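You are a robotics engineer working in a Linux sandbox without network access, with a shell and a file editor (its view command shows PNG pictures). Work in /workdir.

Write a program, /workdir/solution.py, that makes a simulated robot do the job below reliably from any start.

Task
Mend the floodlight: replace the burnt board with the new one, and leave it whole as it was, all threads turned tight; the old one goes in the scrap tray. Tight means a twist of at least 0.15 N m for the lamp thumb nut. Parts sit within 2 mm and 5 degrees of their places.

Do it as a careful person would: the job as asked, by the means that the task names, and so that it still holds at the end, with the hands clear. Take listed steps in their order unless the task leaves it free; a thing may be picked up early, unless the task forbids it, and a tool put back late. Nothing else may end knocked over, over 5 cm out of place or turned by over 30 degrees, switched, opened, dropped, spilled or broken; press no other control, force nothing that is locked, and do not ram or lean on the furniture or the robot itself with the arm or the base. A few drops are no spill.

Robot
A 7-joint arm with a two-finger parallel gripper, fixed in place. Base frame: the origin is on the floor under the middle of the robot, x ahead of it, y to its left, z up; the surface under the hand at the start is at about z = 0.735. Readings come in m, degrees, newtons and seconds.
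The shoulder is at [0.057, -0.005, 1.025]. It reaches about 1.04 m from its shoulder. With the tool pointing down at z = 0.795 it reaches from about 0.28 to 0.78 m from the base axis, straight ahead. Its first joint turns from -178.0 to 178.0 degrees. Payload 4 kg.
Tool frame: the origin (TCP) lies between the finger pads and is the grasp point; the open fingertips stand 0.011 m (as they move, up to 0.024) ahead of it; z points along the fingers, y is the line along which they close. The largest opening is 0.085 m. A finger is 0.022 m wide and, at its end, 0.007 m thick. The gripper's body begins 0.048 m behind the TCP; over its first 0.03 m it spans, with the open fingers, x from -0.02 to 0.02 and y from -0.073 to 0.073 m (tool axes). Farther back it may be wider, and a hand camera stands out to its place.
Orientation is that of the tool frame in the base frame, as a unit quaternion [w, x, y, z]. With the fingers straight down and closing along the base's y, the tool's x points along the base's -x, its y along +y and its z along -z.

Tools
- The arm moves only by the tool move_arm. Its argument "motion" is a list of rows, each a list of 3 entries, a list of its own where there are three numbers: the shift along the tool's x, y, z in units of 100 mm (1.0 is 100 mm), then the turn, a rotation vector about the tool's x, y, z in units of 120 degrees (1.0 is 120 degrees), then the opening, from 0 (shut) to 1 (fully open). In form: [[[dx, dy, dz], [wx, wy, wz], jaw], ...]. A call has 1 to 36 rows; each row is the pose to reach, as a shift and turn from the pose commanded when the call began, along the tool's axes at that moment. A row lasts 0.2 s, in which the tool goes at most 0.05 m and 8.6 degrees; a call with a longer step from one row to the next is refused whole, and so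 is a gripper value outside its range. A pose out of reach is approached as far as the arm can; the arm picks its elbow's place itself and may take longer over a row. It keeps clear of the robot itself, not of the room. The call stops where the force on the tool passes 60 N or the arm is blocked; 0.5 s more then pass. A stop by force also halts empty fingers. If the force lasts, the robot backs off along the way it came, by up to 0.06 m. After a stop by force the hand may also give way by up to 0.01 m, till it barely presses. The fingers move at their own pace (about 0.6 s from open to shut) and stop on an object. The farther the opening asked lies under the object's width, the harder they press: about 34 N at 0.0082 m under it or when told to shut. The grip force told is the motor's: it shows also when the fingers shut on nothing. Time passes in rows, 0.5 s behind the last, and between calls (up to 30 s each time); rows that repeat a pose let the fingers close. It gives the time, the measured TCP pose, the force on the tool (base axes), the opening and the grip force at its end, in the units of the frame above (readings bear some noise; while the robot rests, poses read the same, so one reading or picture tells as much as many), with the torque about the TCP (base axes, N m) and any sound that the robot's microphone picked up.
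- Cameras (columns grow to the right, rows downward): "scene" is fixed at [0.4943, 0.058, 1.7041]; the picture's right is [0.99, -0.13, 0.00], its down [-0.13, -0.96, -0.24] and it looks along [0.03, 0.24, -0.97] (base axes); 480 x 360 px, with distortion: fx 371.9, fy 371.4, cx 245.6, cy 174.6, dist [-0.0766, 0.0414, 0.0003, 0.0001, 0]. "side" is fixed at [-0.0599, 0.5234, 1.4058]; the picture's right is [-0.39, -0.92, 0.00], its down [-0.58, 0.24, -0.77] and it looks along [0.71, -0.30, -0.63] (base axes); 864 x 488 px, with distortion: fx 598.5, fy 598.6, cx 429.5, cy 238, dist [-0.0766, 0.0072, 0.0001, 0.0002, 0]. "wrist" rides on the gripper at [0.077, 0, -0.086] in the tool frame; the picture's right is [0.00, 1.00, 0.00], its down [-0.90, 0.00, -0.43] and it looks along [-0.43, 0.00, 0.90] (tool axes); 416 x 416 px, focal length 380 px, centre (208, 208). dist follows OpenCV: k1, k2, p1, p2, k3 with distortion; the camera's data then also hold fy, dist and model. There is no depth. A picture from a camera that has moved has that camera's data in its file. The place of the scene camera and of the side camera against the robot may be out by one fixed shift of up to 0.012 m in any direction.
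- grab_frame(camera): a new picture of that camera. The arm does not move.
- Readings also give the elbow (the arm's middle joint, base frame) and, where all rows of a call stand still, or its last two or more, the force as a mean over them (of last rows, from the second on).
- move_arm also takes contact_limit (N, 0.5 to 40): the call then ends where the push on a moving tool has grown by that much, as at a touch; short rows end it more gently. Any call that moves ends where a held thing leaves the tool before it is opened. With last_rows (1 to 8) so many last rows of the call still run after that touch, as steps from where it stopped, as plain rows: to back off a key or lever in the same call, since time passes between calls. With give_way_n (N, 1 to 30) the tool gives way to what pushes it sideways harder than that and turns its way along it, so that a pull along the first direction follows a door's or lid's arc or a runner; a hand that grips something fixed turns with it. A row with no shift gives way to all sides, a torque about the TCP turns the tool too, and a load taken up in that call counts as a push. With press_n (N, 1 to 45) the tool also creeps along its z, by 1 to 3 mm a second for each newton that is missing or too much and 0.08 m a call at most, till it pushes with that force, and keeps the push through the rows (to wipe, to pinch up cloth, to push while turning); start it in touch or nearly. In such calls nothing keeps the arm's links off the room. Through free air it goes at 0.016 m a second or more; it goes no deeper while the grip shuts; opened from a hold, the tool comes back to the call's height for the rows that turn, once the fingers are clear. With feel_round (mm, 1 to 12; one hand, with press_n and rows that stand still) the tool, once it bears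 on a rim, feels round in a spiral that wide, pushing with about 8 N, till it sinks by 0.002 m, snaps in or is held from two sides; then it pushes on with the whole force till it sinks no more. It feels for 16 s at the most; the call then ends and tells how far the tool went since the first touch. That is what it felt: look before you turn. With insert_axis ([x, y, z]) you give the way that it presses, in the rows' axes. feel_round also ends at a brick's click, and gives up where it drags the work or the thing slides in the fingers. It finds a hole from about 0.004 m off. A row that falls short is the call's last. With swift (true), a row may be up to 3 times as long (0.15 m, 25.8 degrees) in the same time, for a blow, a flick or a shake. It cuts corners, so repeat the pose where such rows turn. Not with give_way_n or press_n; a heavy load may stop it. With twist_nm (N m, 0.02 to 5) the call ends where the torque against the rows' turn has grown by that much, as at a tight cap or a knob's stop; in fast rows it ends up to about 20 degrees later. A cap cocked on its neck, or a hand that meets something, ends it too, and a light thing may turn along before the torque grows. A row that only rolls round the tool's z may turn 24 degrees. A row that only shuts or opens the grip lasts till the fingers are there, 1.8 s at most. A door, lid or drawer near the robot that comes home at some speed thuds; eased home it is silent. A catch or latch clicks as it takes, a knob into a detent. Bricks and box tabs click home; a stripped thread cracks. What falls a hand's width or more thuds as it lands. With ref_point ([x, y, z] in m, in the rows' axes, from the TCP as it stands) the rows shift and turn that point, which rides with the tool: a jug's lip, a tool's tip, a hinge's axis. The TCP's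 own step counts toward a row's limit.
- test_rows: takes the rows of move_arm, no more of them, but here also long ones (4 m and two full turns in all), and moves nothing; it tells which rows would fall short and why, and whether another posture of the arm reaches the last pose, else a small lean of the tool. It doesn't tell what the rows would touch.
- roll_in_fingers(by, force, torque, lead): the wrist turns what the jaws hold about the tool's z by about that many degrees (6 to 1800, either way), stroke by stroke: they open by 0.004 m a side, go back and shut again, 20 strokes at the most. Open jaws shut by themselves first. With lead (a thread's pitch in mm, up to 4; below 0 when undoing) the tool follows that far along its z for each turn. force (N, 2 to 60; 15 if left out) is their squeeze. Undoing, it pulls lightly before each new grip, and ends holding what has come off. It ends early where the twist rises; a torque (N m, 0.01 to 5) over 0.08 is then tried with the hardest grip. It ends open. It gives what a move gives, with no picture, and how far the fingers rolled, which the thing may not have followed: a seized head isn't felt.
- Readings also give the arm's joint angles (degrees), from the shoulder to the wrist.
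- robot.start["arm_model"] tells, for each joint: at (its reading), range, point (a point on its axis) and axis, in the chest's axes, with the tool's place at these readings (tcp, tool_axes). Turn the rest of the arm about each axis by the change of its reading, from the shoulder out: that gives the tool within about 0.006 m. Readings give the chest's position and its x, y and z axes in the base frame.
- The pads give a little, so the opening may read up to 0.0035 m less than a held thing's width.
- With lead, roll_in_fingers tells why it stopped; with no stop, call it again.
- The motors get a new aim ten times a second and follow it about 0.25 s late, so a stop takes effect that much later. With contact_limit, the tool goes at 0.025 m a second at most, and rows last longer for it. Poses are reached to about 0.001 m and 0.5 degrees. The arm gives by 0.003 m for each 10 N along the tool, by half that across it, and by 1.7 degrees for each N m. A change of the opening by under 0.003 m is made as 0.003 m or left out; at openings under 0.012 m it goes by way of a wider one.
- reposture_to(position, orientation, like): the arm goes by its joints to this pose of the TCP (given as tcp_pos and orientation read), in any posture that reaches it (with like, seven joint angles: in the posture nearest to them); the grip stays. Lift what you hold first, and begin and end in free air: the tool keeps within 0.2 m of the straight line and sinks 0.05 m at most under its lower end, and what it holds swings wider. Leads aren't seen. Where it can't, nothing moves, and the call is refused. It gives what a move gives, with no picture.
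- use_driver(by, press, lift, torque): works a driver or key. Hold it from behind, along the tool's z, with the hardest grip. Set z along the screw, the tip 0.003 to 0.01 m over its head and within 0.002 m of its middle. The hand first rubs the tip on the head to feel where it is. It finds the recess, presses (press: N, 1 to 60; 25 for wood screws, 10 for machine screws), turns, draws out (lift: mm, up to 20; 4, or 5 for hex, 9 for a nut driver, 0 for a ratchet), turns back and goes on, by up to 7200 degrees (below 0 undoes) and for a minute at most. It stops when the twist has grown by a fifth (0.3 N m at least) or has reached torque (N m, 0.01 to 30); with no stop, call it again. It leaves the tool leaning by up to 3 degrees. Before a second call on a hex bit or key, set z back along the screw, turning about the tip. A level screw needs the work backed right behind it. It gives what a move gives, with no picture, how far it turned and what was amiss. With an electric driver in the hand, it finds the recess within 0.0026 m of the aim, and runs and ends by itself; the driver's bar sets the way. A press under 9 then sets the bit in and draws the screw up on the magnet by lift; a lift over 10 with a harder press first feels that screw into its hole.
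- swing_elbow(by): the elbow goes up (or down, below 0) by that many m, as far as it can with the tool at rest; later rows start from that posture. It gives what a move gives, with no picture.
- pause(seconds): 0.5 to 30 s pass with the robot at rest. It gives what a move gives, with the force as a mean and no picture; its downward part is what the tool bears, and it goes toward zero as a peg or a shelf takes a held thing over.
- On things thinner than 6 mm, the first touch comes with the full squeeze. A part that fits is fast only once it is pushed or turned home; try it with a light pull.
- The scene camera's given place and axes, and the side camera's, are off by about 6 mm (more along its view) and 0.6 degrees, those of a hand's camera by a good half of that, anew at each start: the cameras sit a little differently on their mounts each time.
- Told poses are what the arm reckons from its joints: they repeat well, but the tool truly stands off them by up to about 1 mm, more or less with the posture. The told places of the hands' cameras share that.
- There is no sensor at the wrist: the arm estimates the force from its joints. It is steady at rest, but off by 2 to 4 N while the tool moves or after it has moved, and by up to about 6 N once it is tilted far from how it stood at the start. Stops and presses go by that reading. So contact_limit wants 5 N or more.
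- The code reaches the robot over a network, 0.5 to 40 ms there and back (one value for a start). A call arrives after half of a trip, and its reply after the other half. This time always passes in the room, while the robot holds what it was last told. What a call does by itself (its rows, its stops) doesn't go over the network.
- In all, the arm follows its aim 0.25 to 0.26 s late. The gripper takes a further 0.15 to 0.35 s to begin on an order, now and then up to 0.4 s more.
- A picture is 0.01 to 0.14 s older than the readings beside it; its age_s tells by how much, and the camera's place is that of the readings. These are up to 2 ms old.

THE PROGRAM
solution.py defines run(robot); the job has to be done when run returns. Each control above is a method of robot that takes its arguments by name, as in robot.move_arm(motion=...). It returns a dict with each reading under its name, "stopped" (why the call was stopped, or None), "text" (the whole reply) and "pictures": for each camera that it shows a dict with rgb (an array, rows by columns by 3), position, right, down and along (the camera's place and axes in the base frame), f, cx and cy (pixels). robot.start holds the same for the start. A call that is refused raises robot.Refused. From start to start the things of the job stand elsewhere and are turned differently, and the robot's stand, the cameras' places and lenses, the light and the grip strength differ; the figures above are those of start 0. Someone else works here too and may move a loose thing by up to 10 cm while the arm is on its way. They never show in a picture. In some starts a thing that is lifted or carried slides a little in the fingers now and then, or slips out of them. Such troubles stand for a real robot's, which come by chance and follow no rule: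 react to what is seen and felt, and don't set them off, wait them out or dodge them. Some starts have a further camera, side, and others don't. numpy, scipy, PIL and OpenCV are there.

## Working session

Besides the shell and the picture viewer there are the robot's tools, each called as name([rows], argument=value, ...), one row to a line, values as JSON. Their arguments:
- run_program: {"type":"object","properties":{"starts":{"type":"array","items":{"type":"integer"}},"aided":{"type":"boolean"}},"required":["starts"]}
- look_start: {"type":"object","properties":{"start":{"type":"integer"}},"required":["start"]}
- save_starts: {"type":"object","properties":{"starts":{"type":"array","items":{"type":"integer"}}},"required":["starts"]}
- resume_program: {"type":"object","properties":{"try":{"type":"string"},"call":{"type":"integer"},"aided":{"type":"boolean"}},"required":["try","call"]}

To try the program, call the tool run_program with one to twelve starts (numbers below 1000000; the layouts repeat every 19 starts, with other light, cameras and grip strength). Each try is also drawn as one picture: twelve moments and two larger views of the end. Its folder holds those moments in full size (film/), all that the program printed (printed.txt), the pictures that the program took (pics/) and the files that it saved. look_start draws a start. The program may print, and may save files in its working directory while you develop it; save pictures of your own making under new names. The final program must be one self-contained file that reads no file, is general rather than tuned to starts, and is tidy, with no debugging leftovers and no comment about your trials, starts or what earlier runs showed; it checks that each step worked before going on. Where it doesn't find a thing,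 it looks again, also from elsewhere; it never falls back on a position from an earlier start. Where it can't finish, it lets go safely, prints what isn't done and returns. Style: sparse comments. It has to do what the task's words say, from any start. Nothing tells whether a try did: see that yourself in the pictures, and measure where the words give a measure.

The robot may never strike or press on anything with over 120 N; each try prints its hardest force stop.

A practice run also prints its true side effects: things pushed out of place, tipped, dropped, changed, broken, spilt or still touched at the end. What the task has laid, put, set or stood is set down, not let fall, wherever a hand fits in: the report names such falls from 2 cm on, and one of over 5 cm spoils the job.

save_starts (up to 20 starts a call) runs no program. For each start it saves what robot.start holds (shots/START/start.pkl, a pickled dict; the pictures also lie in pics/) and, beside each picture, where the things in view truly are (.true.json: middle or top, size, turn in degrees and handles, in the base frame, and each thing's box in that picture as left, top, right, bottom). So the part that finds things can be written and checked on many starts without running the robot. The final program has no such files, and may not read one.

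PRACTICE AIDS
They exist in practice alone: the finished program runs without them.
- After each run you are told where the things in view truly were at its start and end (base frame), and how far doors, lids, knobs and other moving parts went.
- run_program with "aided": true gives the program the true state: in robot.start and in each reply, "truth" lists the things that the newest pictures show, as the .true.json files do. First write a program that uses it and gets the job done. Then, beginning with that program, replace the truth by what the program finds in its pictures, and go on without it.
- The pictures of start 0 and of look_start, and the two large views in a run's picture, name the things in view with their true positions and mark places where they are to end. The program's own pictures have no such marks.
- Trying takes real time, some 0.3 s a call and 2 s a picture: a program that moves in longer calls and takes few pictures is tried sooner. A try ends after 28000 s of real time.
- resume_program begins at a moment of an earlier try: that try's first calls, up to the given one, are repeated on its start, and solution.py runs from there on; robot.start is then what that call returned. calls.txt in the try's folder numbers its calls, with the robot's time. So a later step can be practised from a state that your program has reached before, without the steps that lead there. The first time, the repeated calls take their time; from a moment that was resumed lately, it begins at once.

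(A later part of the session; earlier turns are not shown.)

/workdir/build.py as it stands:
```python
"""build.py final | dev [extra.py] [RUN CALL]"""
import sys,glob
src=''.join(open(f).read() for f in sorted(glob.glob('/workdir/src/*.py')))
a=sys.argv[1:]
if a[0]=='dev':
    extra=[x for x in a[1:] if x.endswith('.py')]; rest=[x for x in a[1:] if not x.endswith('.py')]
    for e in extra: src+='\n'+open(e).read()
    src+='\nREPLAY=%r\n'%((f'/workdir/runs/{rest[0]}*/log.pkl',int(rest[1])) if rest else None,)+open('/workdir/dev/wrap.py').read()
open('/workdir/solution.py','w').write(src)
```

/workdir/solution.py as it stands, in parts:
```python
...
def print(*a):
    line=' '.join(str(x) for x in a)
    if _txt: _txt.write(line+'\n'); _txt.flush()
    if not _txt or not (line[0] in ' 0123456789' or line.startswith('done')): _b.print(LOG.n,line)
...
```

```bash
cd /workdir && sed -n 400,770p src/4_job.py
```

```text
            if (self.overlap(swept, part) < 1 * MM and self.is_bare(part.pose.moved(shift).p[None])
                    and self.best_grasp(part, part.pose.moved(0.7 * shift)).overlap < 0):
                return shift
        return None

    def drag_clear(self, part):
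        """Draw a plate to a freer place with the fingertips on it; False if it has no way to go."""
        arm, opening = self.arm, 21 * MM
        shift = self.way_out(part)
        if shift is None:
            return False
        hand, tip = hand_points(opening), fingertip(opening)
        tools = [downward(part.pose.p + UP * tip, part.pose.yaw + spin) for spin in (-90, 90, -60, 60, -120, 120)]
        tool = min((t for t in tools if abs(wrap(t.yaw - arm.azimuth(t))) < 165),
                   key=lambda t: self.overlap(t.of(hand), part))
        if self.travel(tool.moved(UP * 15 * MM), opening):
            on_top = arm.feel_to(self.ground(part.pose)[1] + tip + 1.5 * MM, 6, 25 * MM)
            rows = [(arm.aim, opening)] * 4 + arm.path(arm.aim, arm.aim.moved(shift), 3 * MM)
            arm.run(rows, **({"press_n": 8} if on_top else {}))
            arm.aim = arm.tool
        self.rise()
        self.locate(part)
        return True

    def move_nuts_from(self, plate):
        near = [nut for nut in self.nuts if not nut.on_studs and plate.shape.covers(plate.pose, nut.pose.p, 45 * MM)]
        for nut in near:
            nut.spot = self.table_spot(nut)
            self.carry(nut, self.park, lambda part: part.parked)
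        return bool(near)

    def pick_up(self, part):
        arm, failed = self.arm, []
        for _ in range(14):
            shape, expected = part.shape, part.seat if part.seated else part.pose
            grasp = self.best_grasp(part, expected, failed)
            hemmed_in = grasp.overlap > 1 * MM and not part.is_nut and part.pose.p[2] < self.table + 32 * MM
            if hemmed_in and (self.drag_clear(part) or self.move_nuts_from(part)):
                continue
            hover = max(part.pose.p[2] + 15 * MM, self.table + 38 * MM) + fingertip(grasp.opening)
            self.travel(grasp.tool.at_height(hover), grasp.opening)
            if not self.sight(part, self.eye.look()):
                failed.append(grasp.tool)
                self.locate(part)
                continue
            found = part.seat if part.seated else part.pose
            change = expected.inv() @ found
            leeway = 8 if part.is_nut else 2.5
            if part.shape is not shape or norm(change.p) > 4 * MM or max(abs(change.yaw), change.tilt) > leeway:
                continue
            tool = Pose(grasp.tool.p + found.p - expected.p, turn(UP, change.yaw) @ grasp.tool.R)
            arm.go(tool.at_height(arm.aim.p[2]), grasp.opening)
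            if arm.feel_to(tool.p[2], 8, 4 * MM) < 1.5 * MM:
                seen = fit(self.eye.look(), shape, part.pose, freedom(z=1, tilt=1))
                if seen.good(0.45, 0.4) and gap_xy(seen.pose, part.pose) < 3 * MM:
                    arm.grip(0)
                    if arm.holds(shape):
                        return self.lift(part, seen.pose, grasp.opening)
                    arm.grip(grasp.opening)
            failed.append(tool)
            arm.go(arm.aim.at_height(hover))
        raise Trouble(f"the {shape.name} can't be gripped")

    def lift(self, part, pose, opening):
        arm = self.arm
        if part.shape.round:
            pose = pose @ level((0, 0, 0), arm.tool.yaw - pose.yaw)
        hold = arm.tool.inv() @ pose
        arm.load, part.hold = part, hold.moved([0, -hold.p[1], 0])
        if FRAME.covers(self.lamp, pose.p):
            if arm.feel_to(self.table + TRAVEL, 18, 0) > 10 * MM:
                arm.feel_to(arm.aim.p[2] - 60 * MM, 6, 0)
                self.release(part, pose)
                raise Mishap(f"the {part.shape.name} jams on the studs")
        else:
            arm.go(arm.aim.moved(UP * 20 * MM))
            self.rise()

    def check_hold(self, part):
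        """Measure how the part sits in the fingers; returns the view, with the part masked."""
        view, shape = self.eye.look(), part.shape
        start, reaches = view.tool @ part.hold, (10, 6, 4, 2)
        spread = np.array([8 * MM, 2 * MM, 3 * MM, *np.radians([3, 8, 3])])
        seen = fit(view, shape, start, spread, reaches)
        for xs, angles in (((0,), (0,)), ((-8, -4, 0, 4, 8), (-21, -14, -7, 0, 7, 14, 21))):
            if not seen.good(0.7):
                tries = [start.nudged([x * MM, 0, z * MM, 0, np.radians(a), 0])
                         for x in xs for z in (0, -3, -6, -9, -12) for a in angles]
                seen = max([seen] + [fit(view, shape, t, spread, reaches) for t in tries], key=lambda s: s.merit)
        change = start.inv() @ seen.pose
        if shape.round and abs(change.p[2]) < 1.5 * MM and change.tilt < 4:
            seen = fit(view, shape, start, freedom(xy=5, z=0.3, yaw=0.001), reaches)
        if seen.good(0.45, 0.4):
            part.hold = view.tool.inv() @ seen.pose
        view.hide((view.tool @ part.hold).of(shape.corners(1 * MM)))
        return view

    def regrip_if_askew(self, part):
        off, lean = (2.5 * MM, 4) if part.shape.round else (14 * MM, 12)
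        if abs(part.hold.p[0]) > off or part.hold.tilt > lean:
            self.park(part)
            raise Mishap(f"the {part.shape.name} sat askew in the fingers")

    # ---- setting down

    def release(self, part, pose):
        arm = self.arm
        arm.load, part.pose = None, pose
        arm.grip(part.shape.width + 8 * MM)
        self.rise()

    def over(self, part, place):
        """Carry the held part above a place and see how it sits."""
        self.travel((place @ part.hold.inv()).at_height(self.table + TRAVEL))
        return self.check_hold(part)

    def set_down(self, part):
        """Lower the held part onto its spot and let go; False if something is in the way."""
        arm, rest = self.arm, part.spot.moved(UP * part.shape.height)
        goal = self.clear_of_floor(rest @ part.hold.inv(), part.shape, self.ground(rest)[1])
        if (not self.travel(arm.leaned(goal.moved(UP * 35 * MM)))
                or arm.feel_to(goal.p[2] - 5 * MM, 6, 10 * MM) > 11 * MM):
            self.rise()
            return False
        self.release(part, rest)
        return True

    def park(self, part):
        for _ in range(4):
            self.over(part, part.spot)
            if self.set_down(part):
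                return
            part.spot = self.table_spot(part)
        raise Trouble(f"the {part.shape.name} can't be set down")

    def carry(self, part, deliver, arrived):
        """Take a part and deliver it, again and again till it is seen to have arrived."""
        for _ in range(8):
            try:
                (self.unscrew if part.shape is NUT and part.on_studs else self.pick_up)(part)
                deliver(part)
            except Mishap as mishap:
                print(f"Looking again: {mishap}.")
                self.arm.load = None
                self.arm.grip(part.shape.width + 8 * MM)
                self.rise()
            if not self.sight(part, self.eye.look(), 0.3):
                part.pose = level(self.arm.tool.at_height(self.table + part.shape.height).p, part.pose.yaw)
            elif arrived(part):
                return
            self.locate(part)
            if arrived(part):
                return
        raise Trouble(f"the {part.shape.name} doesn't get to its place")

    # ---- the old board

    def in_tray(self, part):
        def masked(view):
            view.hide(part.pose.of(part.shape.corners()), 1)
            return view

        self.find_tray(map(masked, self.looks_around(self.tray)))
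        inside = TRAY.covers(self.tray, part.pose.of(part.shape.corners())).all()
        return inside and part.pose.p[2] < self.table + TRAY_FLOOR + part.shape.height + 4 * MM

    def scrap(self, part):
        part.spot = self.tray.at_height(self.table + TRAY_FLOOR)
        if not (tray_still_at(self.over(part, part.spot), self.tray) and self.set_down(part)):
            part.spot = self.table_spot(part)
            self.park(part)
            raise Mishap("the scrap tray isn't where it was seen")

    # ---- plates onto the studs

    def seat_as_seen(self, part, view):
        """The part's seat, corrected by where this view shows the lamp's foot."""
        seen = fit(view, LAMP_FOOT, self.lamp, freedom(xy=0.7, yaw=0.01), (4, 3, 2))
        if seen.edges > 0.7 and gap_xy(seen.pose, self.lamp) < 2 * MM:
            return part.seat.moved((seen.pose.p - self.lamp.p) * [1, 1, 0])
        return part.seat

    def stack(self, part):
        arm = self.arm
        on_tips = self.table + STUD_TOP + part.shape.height - part.seat.p[2]
        for nudge in NUDGES:
            view = self.over(part, part.seat)
            self.regrip_if_askew(part)
            home = self.seat_as_seen(part, view).nudged([*nudge, 0, 0, 0, 0]) @ part.hold.inv()
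            arm.go(home.moved(UP * (on_tips + 5 * MM)))
            if not arm.feel_to(home.p[2] + on_tips - 7 * MM, 6, 10 * MM):
                self.check_hold(part)
                if (arm.tool @ part.hold).tilt < 3.5:
                    home = self.clear_of_floor(part.seat @ part.hold.inv(), part.shape, part.ledge)
                    if arm.feel_to(home.p[2] - 3 * MM, 7, 7 * MM) < 7 * MM:
                        return self.release(part, part.seat)
            arm.feel_to(self.table + TRAVEL, 18, 0)
        raise Trouble(f"the {part.shape.name} doesn't go over the studs")

    # ---- nuts

    def nut_grasp(self, nut, rise, side):
        z = nut.seat.p[2] - NUT.height + rise + nut.tips + fingertip(NUT.width)
        return downward(nut.seat.at_height(z).p, self.arm.azimuth(nut.seat) + side)

    def nut_rise(self, nut, guess):
        """How far over its seat a nut on the stud is seen to be."""
        view = self.eye.look()
        start = level(nut.seat.p + UP * guess, view.tool.yaw)
        seen = best_first(fit(view, NUT, start @ Pose([0, y * MM, z * MM]), freedom(xy=1.2, z=5))
                          for y in (0, -2, 2) for z in (0, -3, 3))[0]
        if not seen.good(0.55, 0.4) or gap_xy(seen.pose, nut.seat) > 3.2 * MM:
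            raise Mishap("the thumb nut isn't on its stud")
        nut.pose = nut.seat.at_height(seen.pose.p[2])
        return nut.pose.p[2] - nut.seat.p[2]

    def stroke(self, degrees, jaw, bias, pull=0.0):
        """Grip, turn under a light push or pull, and then tug; returns how far the hand rose."""
        arm = self.arm
        before, start = arm.tool.p[2], arm.aim.moved(UP * bias)
        rows = [(arm.aim, jaw), (start, jaw)] + arm.rolling(start, degrees, jaw)
        if pull:
            rows += [(rows[-1][0].at_height(before + pull), jaw)] * 2
        if not arm.run(rows) or not arm.holds(NUT):
            raise Mishap("the thumb nut wasn't turned")
        return arm.tool.p[2] - before

    def swing_back(self, nut, rise, side):
        """Let go of the nut and turn the open hand back."""
        arm = self.arm
        relaxed, now = arm.aim.at_height(arm.tool.p[2]), wrap(arm.aim.yaw - arm.azimuth(nut.seat))
        start = self.nut_grasp(nut, rise, now)
        arm.run([(relaxed, arm.jaw), (relaxed, NUT_OPENING), (start, NUT_OPENING)]
                + arm.rolling(start, now - side, NUT_OPENING))

    def over_stud(self, nut, side, jaw=None):
        """Above the stud, with the elbow placed for long strokes."""
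        arm = self.arm
        self.travel(self.nut_grasp(nut, 0, 0).at_height(self.table + TRAVEL), jaw)
        arm.raise_elbow()
        arm.run(arm.rolling(arm.aim, -side, arm.jaw))

    def unscrew(self, nut):
        arm, side = self.arm, -STROKE / 2
        nut.tight = False
        self.over_stud(nut, side, NUT_OPENING)
        rise = max(0.0, self.nut_rise(nut, nut.pose.p[2] - nut.seat.p[2]))
        if arm.feel_to(self.nut_grasp(nut, rise, side).p[2], 8, 4 * MM) > 2 * MM:
            raise Mishap("the fingers didn't get round the thumb nut")
        for _ in range(16):
            depth = arm.tool.p[2] - nut.seat.p[2] - rise
            gain = self.stroke(-STROKE, 0, 2.5 * MM, 6 * MM)
            if gain > 3.8 * MM:
                arm.load, nut.hold = nut, Pose([0, 0, depth], FINGERS_DOWN)
                return self.rise()
            rise += np.clip(gain, 0, PITCH * STROKE / 360)
            self.swing_back(nut, rise, side)
        raise Trouble("the thumb nut doesn't come off")

    def start_thread(self, nut):
        """Set the held nut on the stud and turn it till it can't be pulled off."""
        arm, side = self.arm, STROKE / 2
        landing = nut.seat.p[2] + 6 * MM
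        self.over_stud(nut, side)
        for nudge in NUDGES:
            view = self.check_hold(nut)
            self.regrip_if_askew(nut)
            target = level(self.seat_as_seen(nut, view).at_height(landing).p, arm.azimuth(nut.seat) + side)
            home = target.nudged([*nudge, 0, 0, 0, 0]) @ Pose(nut.hold.p, FINGERS_DOWN).inv()
            arm.go(home.moved(UP * 7 * MM))
            arm.feel_to(home.p[2] - 4 * MM, 6, 9 * MM)
            landed = arm.tool.p[2] - home.p[2]
            gain = self.stroke(STROKE, 0, -1.8 * MM, 4 * MM)
            if gain < 1 * MM:
                arm.load = None
                return 6 * MM + landed + gain
            self.rise()
            arm.run(arm.rolling(arm.aim, -STROKE, 0))
        raise Trouble("the thumb nut doesn't catch its thread")

    def quarter_turn(self, nut):
        """Tip a nut from its face onto its edge, or from there onto its collar, by leaning the hand over."""
        arm, on_edge = self.arm, nut.shape is NUT_ON_EDGE
        after, x, z, lean = (NUT, -4, -4, -30) if on_edge else (NUT_ON_EDGE, 3, -1.4, -20)
        yaw = (nut.pose if on_edge else nut.spot).yaw
        result = level(nut.pose.at_height(self.table + after.height).p, yaw)
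        hold = Pose([x * MM, 0, z * MM + fingertip(NUT.width)])
        start, end = (downward(head, yaw + 180) @ Pose(R=turn([0, 1, 0], degrees)) @ hold.inv()
                      for head, degrees in ((nut.pose.p - UP * HEAD_DEPTH[nut.shape], lean),
                                            (result.p - UP * HEAD_DEPTH[after], 60)))
        if self.travel(start.moved(UP * 25 * MM), NUT_OPENING) and arm.feel_to(start.p[2], 8, 4 * MM) < 1.5 * MM:
            arm.grip(0)
            if arm.holds(NUT):
                arm.go(start.moved(UP * 25 * MM))
                arm.go(end.moved(UP * 15 * MM))
                arm.feel_to(end.p[2] - 1.5 * MM, 6, 8 * MM)
                nut.shape, nut.pose = after, result
            arm.grip(NUT_OPENING)
        self.rise()

    def turn_up(self, nut):
        self.park(nut)
        for _ in range(3):
            self.locate(nut)
            aligned = nut.shape is NUT_OVER or abs(wrap(nut.pose.yaw - nut.spot.yaw)) < 20
            if nut.shape is NUT or not (nut.parked and aligned):
                break
            self.quarter_turn(nut)

    def screw_on(self, nut):
        arm, side = self.arm, STROKE / 2
        if nut.shape is not NUT:
            self.turn_up(nut)
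            raise Mishap("the thumb nut had fallen over")
        rise = self.start_thread(nut)
        for count in range(14):
            self.swing_back(nut, rise, side)
            before, rise = rise, self.nut_rise(nut, rise)
            with suppress(Mishap):  # the light grip is meant to slip once the nut is down
                self.stroke(STROKE, NUT_LIGHT_GRIP, -0.5 * MM)
            if rise < 0.5 * MM or count and rise < 2.5 * MM and before - rise < -0.5 * MM:
                break
            rise -= PITCH * STROKE / 360
        self.swing_back(nut, max(0.0, rise), 0)
        for torque in [TIGHT] * 3 + [0.75 * TIGHT] * 3:
            if arm.tighten(400, torque):
                break
        else:
            raise Trouble("the thumb nut doesn't get tight")
        self.nut_rise(nut, 0.0)
        arm.go(self.nut_grasp(nut, 0, 0).at_height(self.table + TRAVEL), NUT_OPENING)
        nut.tight = True

    # ---- all in order

    def steps(self):
        def moves(words, parts, deliver, arrived):
            return [(words.format(part.shape.name), partial(self.carry, part, deliver, arrived)) for part in parts]

        yield "find the things", self.survey
        yield from moves("take off the {}", self.nuts + self.covers[::-1], self.park, lambda part: part.parked)
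        yield from moves("lay the {} in the scrap tray", [self.burnt], self.scrap, self.in_tray)
        yield from moves("put on the {}", [self.board] + self.covers, self.stack, lambda part: part.seated)
        yield from moves("screw the {} tight", self.nuts, self.screw_on, lambda nut: nut.seated and nut.tight)

    def withdraw(self):
        """Set down what is still held and take the hand away."""
        arm = self.arm
        if arm.load and not self.set_down(arm.load):
            arm.feel_to(self.table, 6, 0)
        arm.load = None
        arm.grip(min(WIDE_OPEN, arm.opening + 8 * MM))
        self.rise()
        arm.go(arm.pulled_in(arm.aim.at_height(self.table + OVERVIEW)))


def run(robot):
    job = Repair(robot)
    try:
        for name, step in job.steps():
            step()
            print("done:", name)
        print("The floodlight is mended.")
    except (Trouble, robot.Refused) as trouble:
        print(f"Not done, from this step on: {name} ({trouble}).")
    try:
        job.withdraw()
    except (Trouble, robot.Refused) as trouble:
        print(f"The hand may not be clear: {trouble}.")
```

```bash
cd /workdir && cat src/2_vision.py
```

```text
# ---------------------------------------------------------------- vision

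class View:
    """A picture with the pose of its camera."""

    def __init__(self, picture, cast=None):
        self.told = Pose(picture["position"],
                         Rotation.from_matrix(np.column_stack(
                             [picture[k] for k in ("right", "down", "along")])).as_matrix())
        self.camera = self.told
        self.focal = np.array([picture["f"], picture.get("fy", picture["f"])])
        self.centre = np.array([picture["cx"], picture["cy"]]) - 0.5
        self.dist = np.array(picture.get("dist", np.zeros(5)), float)
        raw = np.asarray(picture["rgb"], np.float32)
        self.image = cv2.GaussianBlur(raw, (0, 0), 0.8)
        self.soft = cv2.GaussianBlur(raw, (0, 0), 1.3)
        self.clear = np.ones(raw.shape[:2], np.float32)
        pixels = self.soft[::3, ::3].reshape(-1, 3)
        plain = (np.ptp(pixels, axis=1) < 0.2 * pixels.mean(1)) & (pixels.mean(1) > 60)
        self.grey = np.median(pixels[plain] if plain.sum() > 200 else pixels, axis=0)
        self.cast = self.grey / self.grey.mean() if cast is None else cast
        r, g, b = np.moveaxis(np.float32(self.image / self.cast), -1, 0)
        # What lies under the pane shows through it, but hardly changes its greenness.
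        green = 1.16 * g - 0.87 * r - 0.29 * b
        self.tints = {None: self.image,
                      "green": np.dstack([np.maximum(green, 0.3 * green - 2)] * 3),
                      "red": np.dstack([16 * np.clip((r - g) / (r + g + 20), 0, 0.3)] * 3)}
        self.noise = {tint: float(np.median(norm(np.diff(image, axis=1), axis=2))) + 0.3
                      for tint, image in self.tints.items()}

    def project(self, points, camera=None):
        camera = camera or self.camera
        q = (points - camera.p) @ camera.R
        xy = q[..., :2] / np.maximum(q[..., 2:], 5 * MM)
        if self.dist.any():
            k1, k2, p1, p2, k3 = self.dist
            x, y = xy[..., 0], xy[..., 1]
            r2 = np.minimum(x * x + y * y, 1.5)
            k = 1 + r2 * (k1 + r2 * (k2 + r2 * k3))
            xy = np.stack([x * k + 2 * p1 * x * y + p2 * (r2 + 2 * x * x),
                           y * k + p1 * (r2 + 2 * y * y) + 2 * p2 * x * y], -1)
        return xy * self.focal + self.centre

    def footprint(self, z):
        """Where the rays along the picture's border meet the plane at height z."""
        h, w = self.clear.shape
        uv = np.array([(u, v) for u in (0, w / 2, w) for v in (0, h / 2, h)])
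        rays = np.column_stack([(uv - self.centre) / self.focal, np.ones(len(uv))]) @ self.camera.R.T
        return self.camera.p + rays * ((z - self.camera.p[2]) / np.minimum(rays[:, 2], -0.05))[:, None]

    def on_ray(self, point, z):
        """The point at height z that the picture shows in the same place."""
        return point + (self.camera.p - point) * (z - point[2]) / (self.camera.p[2] - point[2])

    def hide(self, points, margin=3):
        hull = cv2.convexHull(np.round(self.project(points)).astype(np.int32))
        cv2.fillConvexPoly(self.clear, hull, 0)
        cv2.polylines(self.clear, [hull], True, 0, 2 * margin)

    def shows(self, uv):
        return sample(self.clear, uv, cv2.BORDER_CONSTANT) > 0.99

    def is_colour(self, rgb, name):
        r, g, b = np.moveaxis(rgb / self.cast + 1.0, -1, 0)
        light = (r + g + b) / 3 / self.grey.mean()
        if name == "yellow":
            return (b < 0.62 * g) & (g > 0.66 * r) & (g < 1.02 * r)
        if name == "red":
            return (g < 0.64 * r) & (b < 0.66 * r)
        if name == "wood":
            return (b > 0.45 * g) & (b < 0.88 * g) & (g > 0.66 * r) & (g < 0.93 * r)
        if name == "green":
            return (g > 1.035 * r) & (g > 0.512 * (r + b)) & (g < 1.4 * r) & (light > 0.4)
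        plain = (np.abs(r - g) < 0.13 * g + 3) & (np.abs(b - g) < 0.13 * g + 3)
        if name == "dark":
            return plain & (light < 0.68)
        return plain & (light > 0.45)


def sample(image, uv, border=cv2.BORDER_REPLICATE):
    grid = np.ascontiguousarray(uv.reshape(len(uv), -1, 2), np.float32)
    out = cv2.remap(image, grid, None, cv2.INTER_LINEAR, borderMode=border)
    return out.reshape(uv.shape[:-1] + image.shape[2:])


def behind(points, eye, body):
    """Which points the box `body` hides from the eye."""
    ray = eye - points
    ray = np.where(np.abs(ray) < 1e-9, 1e-9, ray)
    a, b = (body[0] - points) / ray, (body[1] - points) / ray
    enter, leave = np.minimum(a, b).max(1), np.maximum(a, b).min(1)
    return (enter < leave) & (enter > 0)


@dataclass
class Edges:
    points: np.ndarray
    normals: np.ndarray
    seen_at: np.ndarray
    offsets: np.ndarray
    weights: np.ndarray
    share_in_view: float

    @property
    def hits(self):
        return (np.abs(self.offsets) < 1.1) & (self.weights > 0.5)


def measure_edges(view, shape, pose, reach):
    """Look across each expected edge, up to `reach` pixels, for the true one."""
    eye = pose.inv().of(view.camera.p)
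    sight = unit(eye - shape.points)
    facing = (sight * shape.normals).sum(1)
    wall_pixels = facing * shape.wall * view.focal[0] / norm(eye)
    use = np.where(shape.roles == RIM, (facing <= 0) | (wall_pixels > 6), (shape.roles == MARK) | (facing > 0))
    for body in shape.bodies:
        own = ((shape.points > body[0] - 2.5 * MM) & (shape.points < body[1] + 2.5 * MM)).all(1)
        use &= own | ~behind(shape.points, eye, body)
    points, normals = shape.points[use], shape.normals[use]
    uv = view.project(pose.of(points))
    along = unit(view.project(pose.of(points + np.cross(UP, normals) * 0.1 * MM)) - uv)
    across = along[:, ::-1] * [1, -1]
    shown = view.shows(uv + 2 * across) & view.shows(uv - 2 * across)
    if not shown.any():
        return Edges(points[shown], uv[shown], uv[shown], np.zeros(0), np.zeros(0), 0.0)
    points, uv, along, across = points[shown], uv[shown], along[shown], across[shown]
    steps = np.arange(-reach - 1, reach + 1.01, 0.5)
    line = uv[:, None] + steps[:, None] * across[:, None]
    image, noise = view.tints[shape.tint], view.noise[shape.tint]
    profile = sum(sample(image, line + k * along[:, None]) for k in (-1.5, 0, 1.5)) / 3
    slope = norm(profile[:, 2:] - profile[:, :-2], axis=2)
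    left, mid, right = slope[:, :-2], slope[:, 1:-1], slope[:, 2:]
    steps = steps[2:-2]
    strength = mid ** 2 / (mid ** 2 + (2.0 * noise) ** 2)
    merit = ((mid >= left) & (mid >= right)) * strength * mid ** 0.35 * np.exp(-(steps / reach) ** 2)
    i = np.arange(len(points)), merit.argmax(1)
    offsets = steps[i[1]] + 0.25 * (left[i] - right[i]) / np.minimum(left[i] - 2 * mid[i] + right[i], -1e-6)
    offsets = np.clip(offsets, -reach, reach)
    weights = np.where(merit[i] > 0, strength[i], 0.0)
    return Edges(points, across, uv + offsets[:, None] * across, offsets, weights, float(shown.mean()))


def solve(misses, weights, spread, start, scale):
    """Robust least squares; `spread` tells how far each unknown may stray from zero."""
    x = start.copy()
    for _ in range(3):
        r = misses(x)
        jac = np.column_stack([(misses(x + 1e-5 * e) - r) / 1e-5 for e in np.eye(len(x))])
        w = weights / (1 + (r / scale) ** 2) ** 2 / 4.0
        x = x - np.linalg.solve(jac.T @ (jac * w[:, None]) + np.diag(spread ** -2.0),
                                jac.T @ (w * r) + x / spread ** 2)
    return x


def edge_misses(view, edges, pose, camera=None):
    return ((view.project(pose.of(edges.points), camera) - edges.seen_at) * edges.normals).sum(1)


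def freedom(xy=20.0, z=0.01, tilt=0.001, yaw=10.0):
    return np.array([xy * MM, xy * MM, z * MM, *np.radians([tilt, tilt, yaw])])


LOOSE = freedom(z=10, tilt=6)


@dataclass
class Sighting:
    shape: Shape
    pose: Pose
    edges: float
    colour: float
    share_in_view: float

    @property
    def merit(self):
        return self.edges * self.colour * min(1.0, self.share_in_view / 0.7)

    def good(self, edges=0.55, share=0.55):
        return self.edges > edges and self.colour > (0.4 if self.edges > 0.88 else 0.6) and self.share_in_view > share


def best_first(sightings):
    return sorted(sightings, key=lambda s: -s.merit)


def judge(view, shape, pose):
    edges = measure_edges(view, shape, pose, 3)
    if len(edges.points) < 10:
        return Sighting(shape, pose, 0.0, 0.0, 0.0)
    shares = []
    for name, places in shape.colours.items():
        uv = view.project(pose.of(places))
        shown = view.shows(uv)
        shares.append(view.is_colour(sample(view.soft, uv), name)[shown].mean() if shown.any() else 0.0)
    return Sighting(shape, pose, float(edges.hits.mean()), float(min(shares)), edges.share_in_view)


def fit(view, shape, pose, spread, reaches=(7, 5, 3, 2)):
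    """Bring the shape's edges onto those of the picture."""
    d = np.zeros(6)
    for reach in reaches:
        edges = measure_edges(view, shape, pose.nudged(d), reach)
        if len(edges.points) < 10:
            break
        d = solve(lambda x: edge_misses(view, edges, pose.nudged(x)), edges.weights, spread, d, reach / 2)
    return judge(view, shape, pose.nudged(d))


def fit_leaning(view, seen):
    """A clearly better sighting of a plate that doesn't lie level, or else the given one."""
    best = seen
    for _ in range(3):
        if best.edges > 0.9:
            break
        starts = [best.pose.nudged([0, 0, 0, *np.radians([roll, pitch, 0])])
                  for roll, pitch in ((0, 0), (0, -14), (0, 14), (-14, 0), (14, 0))]
        best = max([best] + [fit(view, seen.shape, start, freedom(z=15, tilt=12), (24, 16, 11, 7, 5, 3, 2))
                             for start in starts], key=lambda s: s.merit)
    return best if best.good(max(0.85, seen.edges + 0.12), 0.72) else seen


def fit_posture(view, seen, floor):
    """A nut that is roughly where it was seen: upright, upside down or on its edge."""
    head = seen.pose.of([0, 0, -HEAD_DEPTH[seen.shape]])
    over = fit(view, NUT_OVER, level(head + UP * HEAD_DEPTH[NUT_OVER]), freedom(z=10))
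    if over.good(0.68):
        return over
    upright = seen if seen.shape is NUT else fit(view, NUT, level(head + UP * HEAD_DEPTH[NUT]), LOOSE)
    if upright.good(0.8):
        return upright
    top = view.on_ray(head, floor + 12.2 * MM) + UP * 12.2 * MM
    on_edge = [fit(view, NUT_ON_EDGE, level(top, yaw), freedom(), (9, 7, 5, 3, 2)) for yaw in range(0, 360, 20)]
    return best_first([upright] + [s for s in on_edge if s.good(0.75)])[0]


class TopView:
    """A picture redrawn from above, true to scale on the plane at height z."""

    def __init__(self, view, z, cell, low, high):
        self.z, self.cell, self.low = z, cell, np.asarray(low)
        x, y = np.meshgrid(np.arange(low[0], high[0], cell), np.arange(low[1], high[1], cell))
        uv = view.project(np.stack([x, y, np.full_like(x, z)], -1))
        fine = view.focal[0] * cell / (view.camera.p[2] - z)
        self.image = sample(cv2.GaussianBlur(view.image, (0, 0), max(0.1, 0.35 * fine)), uv)
        self.shown = view.shows(uv)

    def directions(self):
        """Edge directions as doubled angles; their length is near 1 on a clear edge."""
        gx, gy = (cv2.Sobel(self.image, cv2.CV_32F, *d) for d in ((1, 0), (0, 1)))
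        xx, yy, xy = (gx * gx).sum(2), (gy * gy).sum(2), (gx * gy).sum(2)
        total = xx + yy + 8 * np.median((xx + yy)[self.shown]) + 100
        inner = cv2.erode(self.shown.astype(np.uint8), np.ones((3, 3), np.uint8))
        return [cv2.GaussianBlur((inner * c / total).astype(np.float32), (0, 0), 0.8)
                for c in (xx - yy, 2 * xy)]


def correlate(field, cells, weights):
    reach = int(np.abs(cells).max()) + 1
    kernel = np.zeros((2 * reach + 1,) * 2, np.float32)
    index = np.round(cells).astype(int) + reach
    np.add.at(kernel, (index[:, 1], index[:, 0]), weights / len(cells))
    return cv2.filter2D(field, -1, kernel, borderType=cv2.BORDER_CONSTANT)


def candidates(view, shape, z, near=None, radius=1.0, yaw=None, count=4):
    """The likeliest level poses of a shape whose top is at height z."""
    seen = view.footprint(z)[:, :2]
    middle = np.zeros(2) if near is None else near[:2]
    radius += shape.length / 2
    low, high = np.maximum(seen.min(0), middle - radius), np.minimum(seen.max(0), middle + radius)
    cell = max(min(shape.length / 70, 3 * MM), 0.8 * MM, 0.8 * (view.camera.p[2] - z) / view.focal[0])
    if (high - low < 20 * cell).any():
        return []
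    top = TopView(view, z, cell, low, high)
    if top.shown.sum() < 100:
        return []
    cos2, sin2 = top.directions()
    paint = {k: (view.is_colour(top.image, k) & top.shown).astype(np.float32) for k in shape.colours}
    upper = (shape.roles != FOOT) & (shape.points[:, 2] > -15 * MM)
    step = np.degrees(3.5 * cell / shape.length)
    yaws = [0.0] if shape.round else np.arange(0, 180, step) if yaw is None else yaw + np.arange(-9, 10, step)
    best, best_yaw = np.zeros_like(cos2), np.zeros_like(cos2)
    for a in yaws:
        R = turn(UP, a)
        cells = (shape.points[upper] @ R.T)[:, :2] / cell
        nx, ny, _ = (shape.normals[upper] @ R.T).T
        score = correlate(cos2, cells, nx * nx - ny * ny) + correlate(sin2, cells, 2 * nx * ny)
        colour = sum(correlate(paint[k], (places @ R.T)[:, :2] / cell, 1.0) for k, places in shape.colours.items())
        score = np.maximum(score, 0) * (0.15 + colour / len(paint))
        best_yaw[score > best] = a
        best = np.maximum(best, score)
    poses = []
    while len(poses) < count and best.max() > 0.06:
        row, col = np.unravel_index(best.argmax(), best.shape)
        poses.append(level([low[0] + col * cell, low[1] + row * cell, z], float(best_yaw[row, col])))
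        cv2.circle(best, (int(col), int(row)), int(shape.width / 5 / cell) + 1, 0, -1)
    return poses


def detect(view, shape, heights, spread, **where):
    """Fitted sightings of a shape, the best one first."""
    return best_first(fit(view, shape, pose, spread) for z in heights for pose in candidates(view, shape, z, **where))


def detect_tray(view, z, near):
    """The tray's pose, if three of its sides show; the search starts where it would cover most red."""
    cell, radius = 4 * MM, 0.5
    top = TopView(view, z - 10 * MM, cell, near[:2] - radius, near[:2] + radius)
    paint = np.float32(top.shown * (2 * view.is_colour(top.image, "red") - 1))
    area = np.array(dots(range(-87, 88, 2), range(-51, 52, 2))) * MM
    scores = np.array([correlate(paint, (area @ turn(UP, yaw).T)[:, :2] / cell, 1.0) for yaw in range(0, 180, 5)])
    k, row, col = np.unravel_index(scores.argmax(), scores.shape)
    guess = level([*(top.low + cell * np.array([col, row])), z], 5.0 * k)
    seen = fit(view, TRAY, guess, freedom(), (16, 11, 7, 5, 3, 2))
    edges = measure_edges(view, TRAY, seen.pose, 3)
    outward = edges.points[edges.hits, :2] / [TRAY.length / 2, TRAY.width / 2]
    per_side = (np.hstack([outward, -outward]) > 0.97).sum(0)
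    return seen.pose if seen.good(0.78, 0.3) and (per_side > 5).sum() >= 3 else None


def tray_still_at(view, pose):
    """As far as the view shows it, there is red just inside the tray's rim and none just outside."""
    points, normals = TRAY.points[TRAY.roles == RIM], TRAY.normals[TRAY.roles == RIM]
    uv = view.project(pose.of(np.vstack([points - 6 * MM * normals, points + 6 * MM * normals])))
    wrong = view.is_colour(sample(view.soft, uv), "red") != (np.arange(len(uv)) < len(points))
    shown = view.shows(uv)
    return wrong[shown].sum() < 6 + 0.05 * shown.sum()


def hide_fingers(view, tool, opening, margin):
    half, tip = opening / 2, fingertip(opening)
    for side in (-1, 1):
        for x, ys, zs in ((11, (0, 7.5), (0, -39)), (13.5, (2, 14), (-4, -45)), (19, (2, 38), (-27, -50))):
            corners = box_corners((-x * MM, x * MM), side * (half + np.array(ys) * MM), tip + np.array(zs) * MM)
            view.hide(tool.of(corners), margin)


def calibrate(views, lamp):
    """The hand camera's mount error, the lamp's pose and the misfit in pixels, from views of the whole lamp."""
    spread = np.concatenate([freedom(), [6 * MM] * 3, np.radians([0.8] * 3)])
    x, sets, z = np.zeros(12), [], lamp.p[2]
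    for view in views:
        view.camera = view.told
        for height in z + np.array([0, -6, 6, -12, 12]) * MM:
            found = detect(view, LAMP, [height], freedom(z=8, tilt=0.6), near=lamp.p, radius=0.03, yaw=lamp.yaw)
            if found and found[0].edges > 0.65:
                sets.append((view, measure_edges(view, LAMP, found[0].pose, 2)))
                z = found[0].pose.p[2]
                break
    if len(sets) < 4:
        return x[6:], lamp, np.inf

    def misses(x):
        return np.concatenate([edge_misses(v, e, lamp.nudged(x[:6]), v.told.nudged(x[6:])) for v, e in sets])

    for scales in ((100, 10, 2), (2, 1.2), (1.2,)):
        for scale in scales:
            x = solve(misses, np.concatenate([e.weights for _, e in sets]), spread, x, scale)
        for view in views:
            view.camera = view.told.nudged(x[6:])
        sets = [(view, measure_edges(view, LAMP, lamp.nudged(x[:6]), 3)) for view in views]
    return x[6:], lamp.nudged(x[:6]), float(np.median(np.abs(misses(x))))
```

```bash
cd /workdir && cp -r src src_038 && python3 build.py final && cp solution.py final_039.py && python3 -m py_compile solution.py && awk 'length>120{print FILENAME": "FNR}' solution.py; wc -l solution.py; grep -n "open(\|pickle\|truth\|REPLAY\|imwrite" solution.py; python3 - <<'E'
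import re,ast
s=open('/workdir/solution.py').read()
print('triple blanks', len(re.findall(r'\n\n\n\n',s)), 'trailing ws', len(re.findall(r' +\n',s)))
t=ast.parse(s)
defs=set()
for n in ast.walk(t):
    if isinstance(n,(ast.FunctionDef,ast.ClassDef)): defs.add(n.name)
for n in t.body:
    if isinstance(n,ast.Assign):
        for x in ast.walk(n.targets[0]):
            if isinstance(x,ast.Name): defs.add(x.id)
    if isinstance(n,(ast.Import,ast.ImportFrom)):
        for a in n.names: defs.add(a.asname or a.name)
print('unused', [d for d in defs if len(re.findall(r'\b'+re.escape(d)+r'\b',s))<2])
E
grep -n "^# ----" solution.py; md5sum solution.py
```

```text
1599 solution.py
triple blanks 0 trailing ws 0
unused ['__matmul__', '__post_init__']
35:# ---------------------------------------------------------------- geometry
99:# ---------------------------------------------------------------- the things
216:# ---------------------------------------------------------------- vision
580:# ---------------------------------------------------------------- arm and hand camera
832:# ---------------------------------------------------------------- the bench
1135:# ---------------------------------------------------------------- the job
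3f90597f7aafebf482542da8844a7d26  solution.py
```

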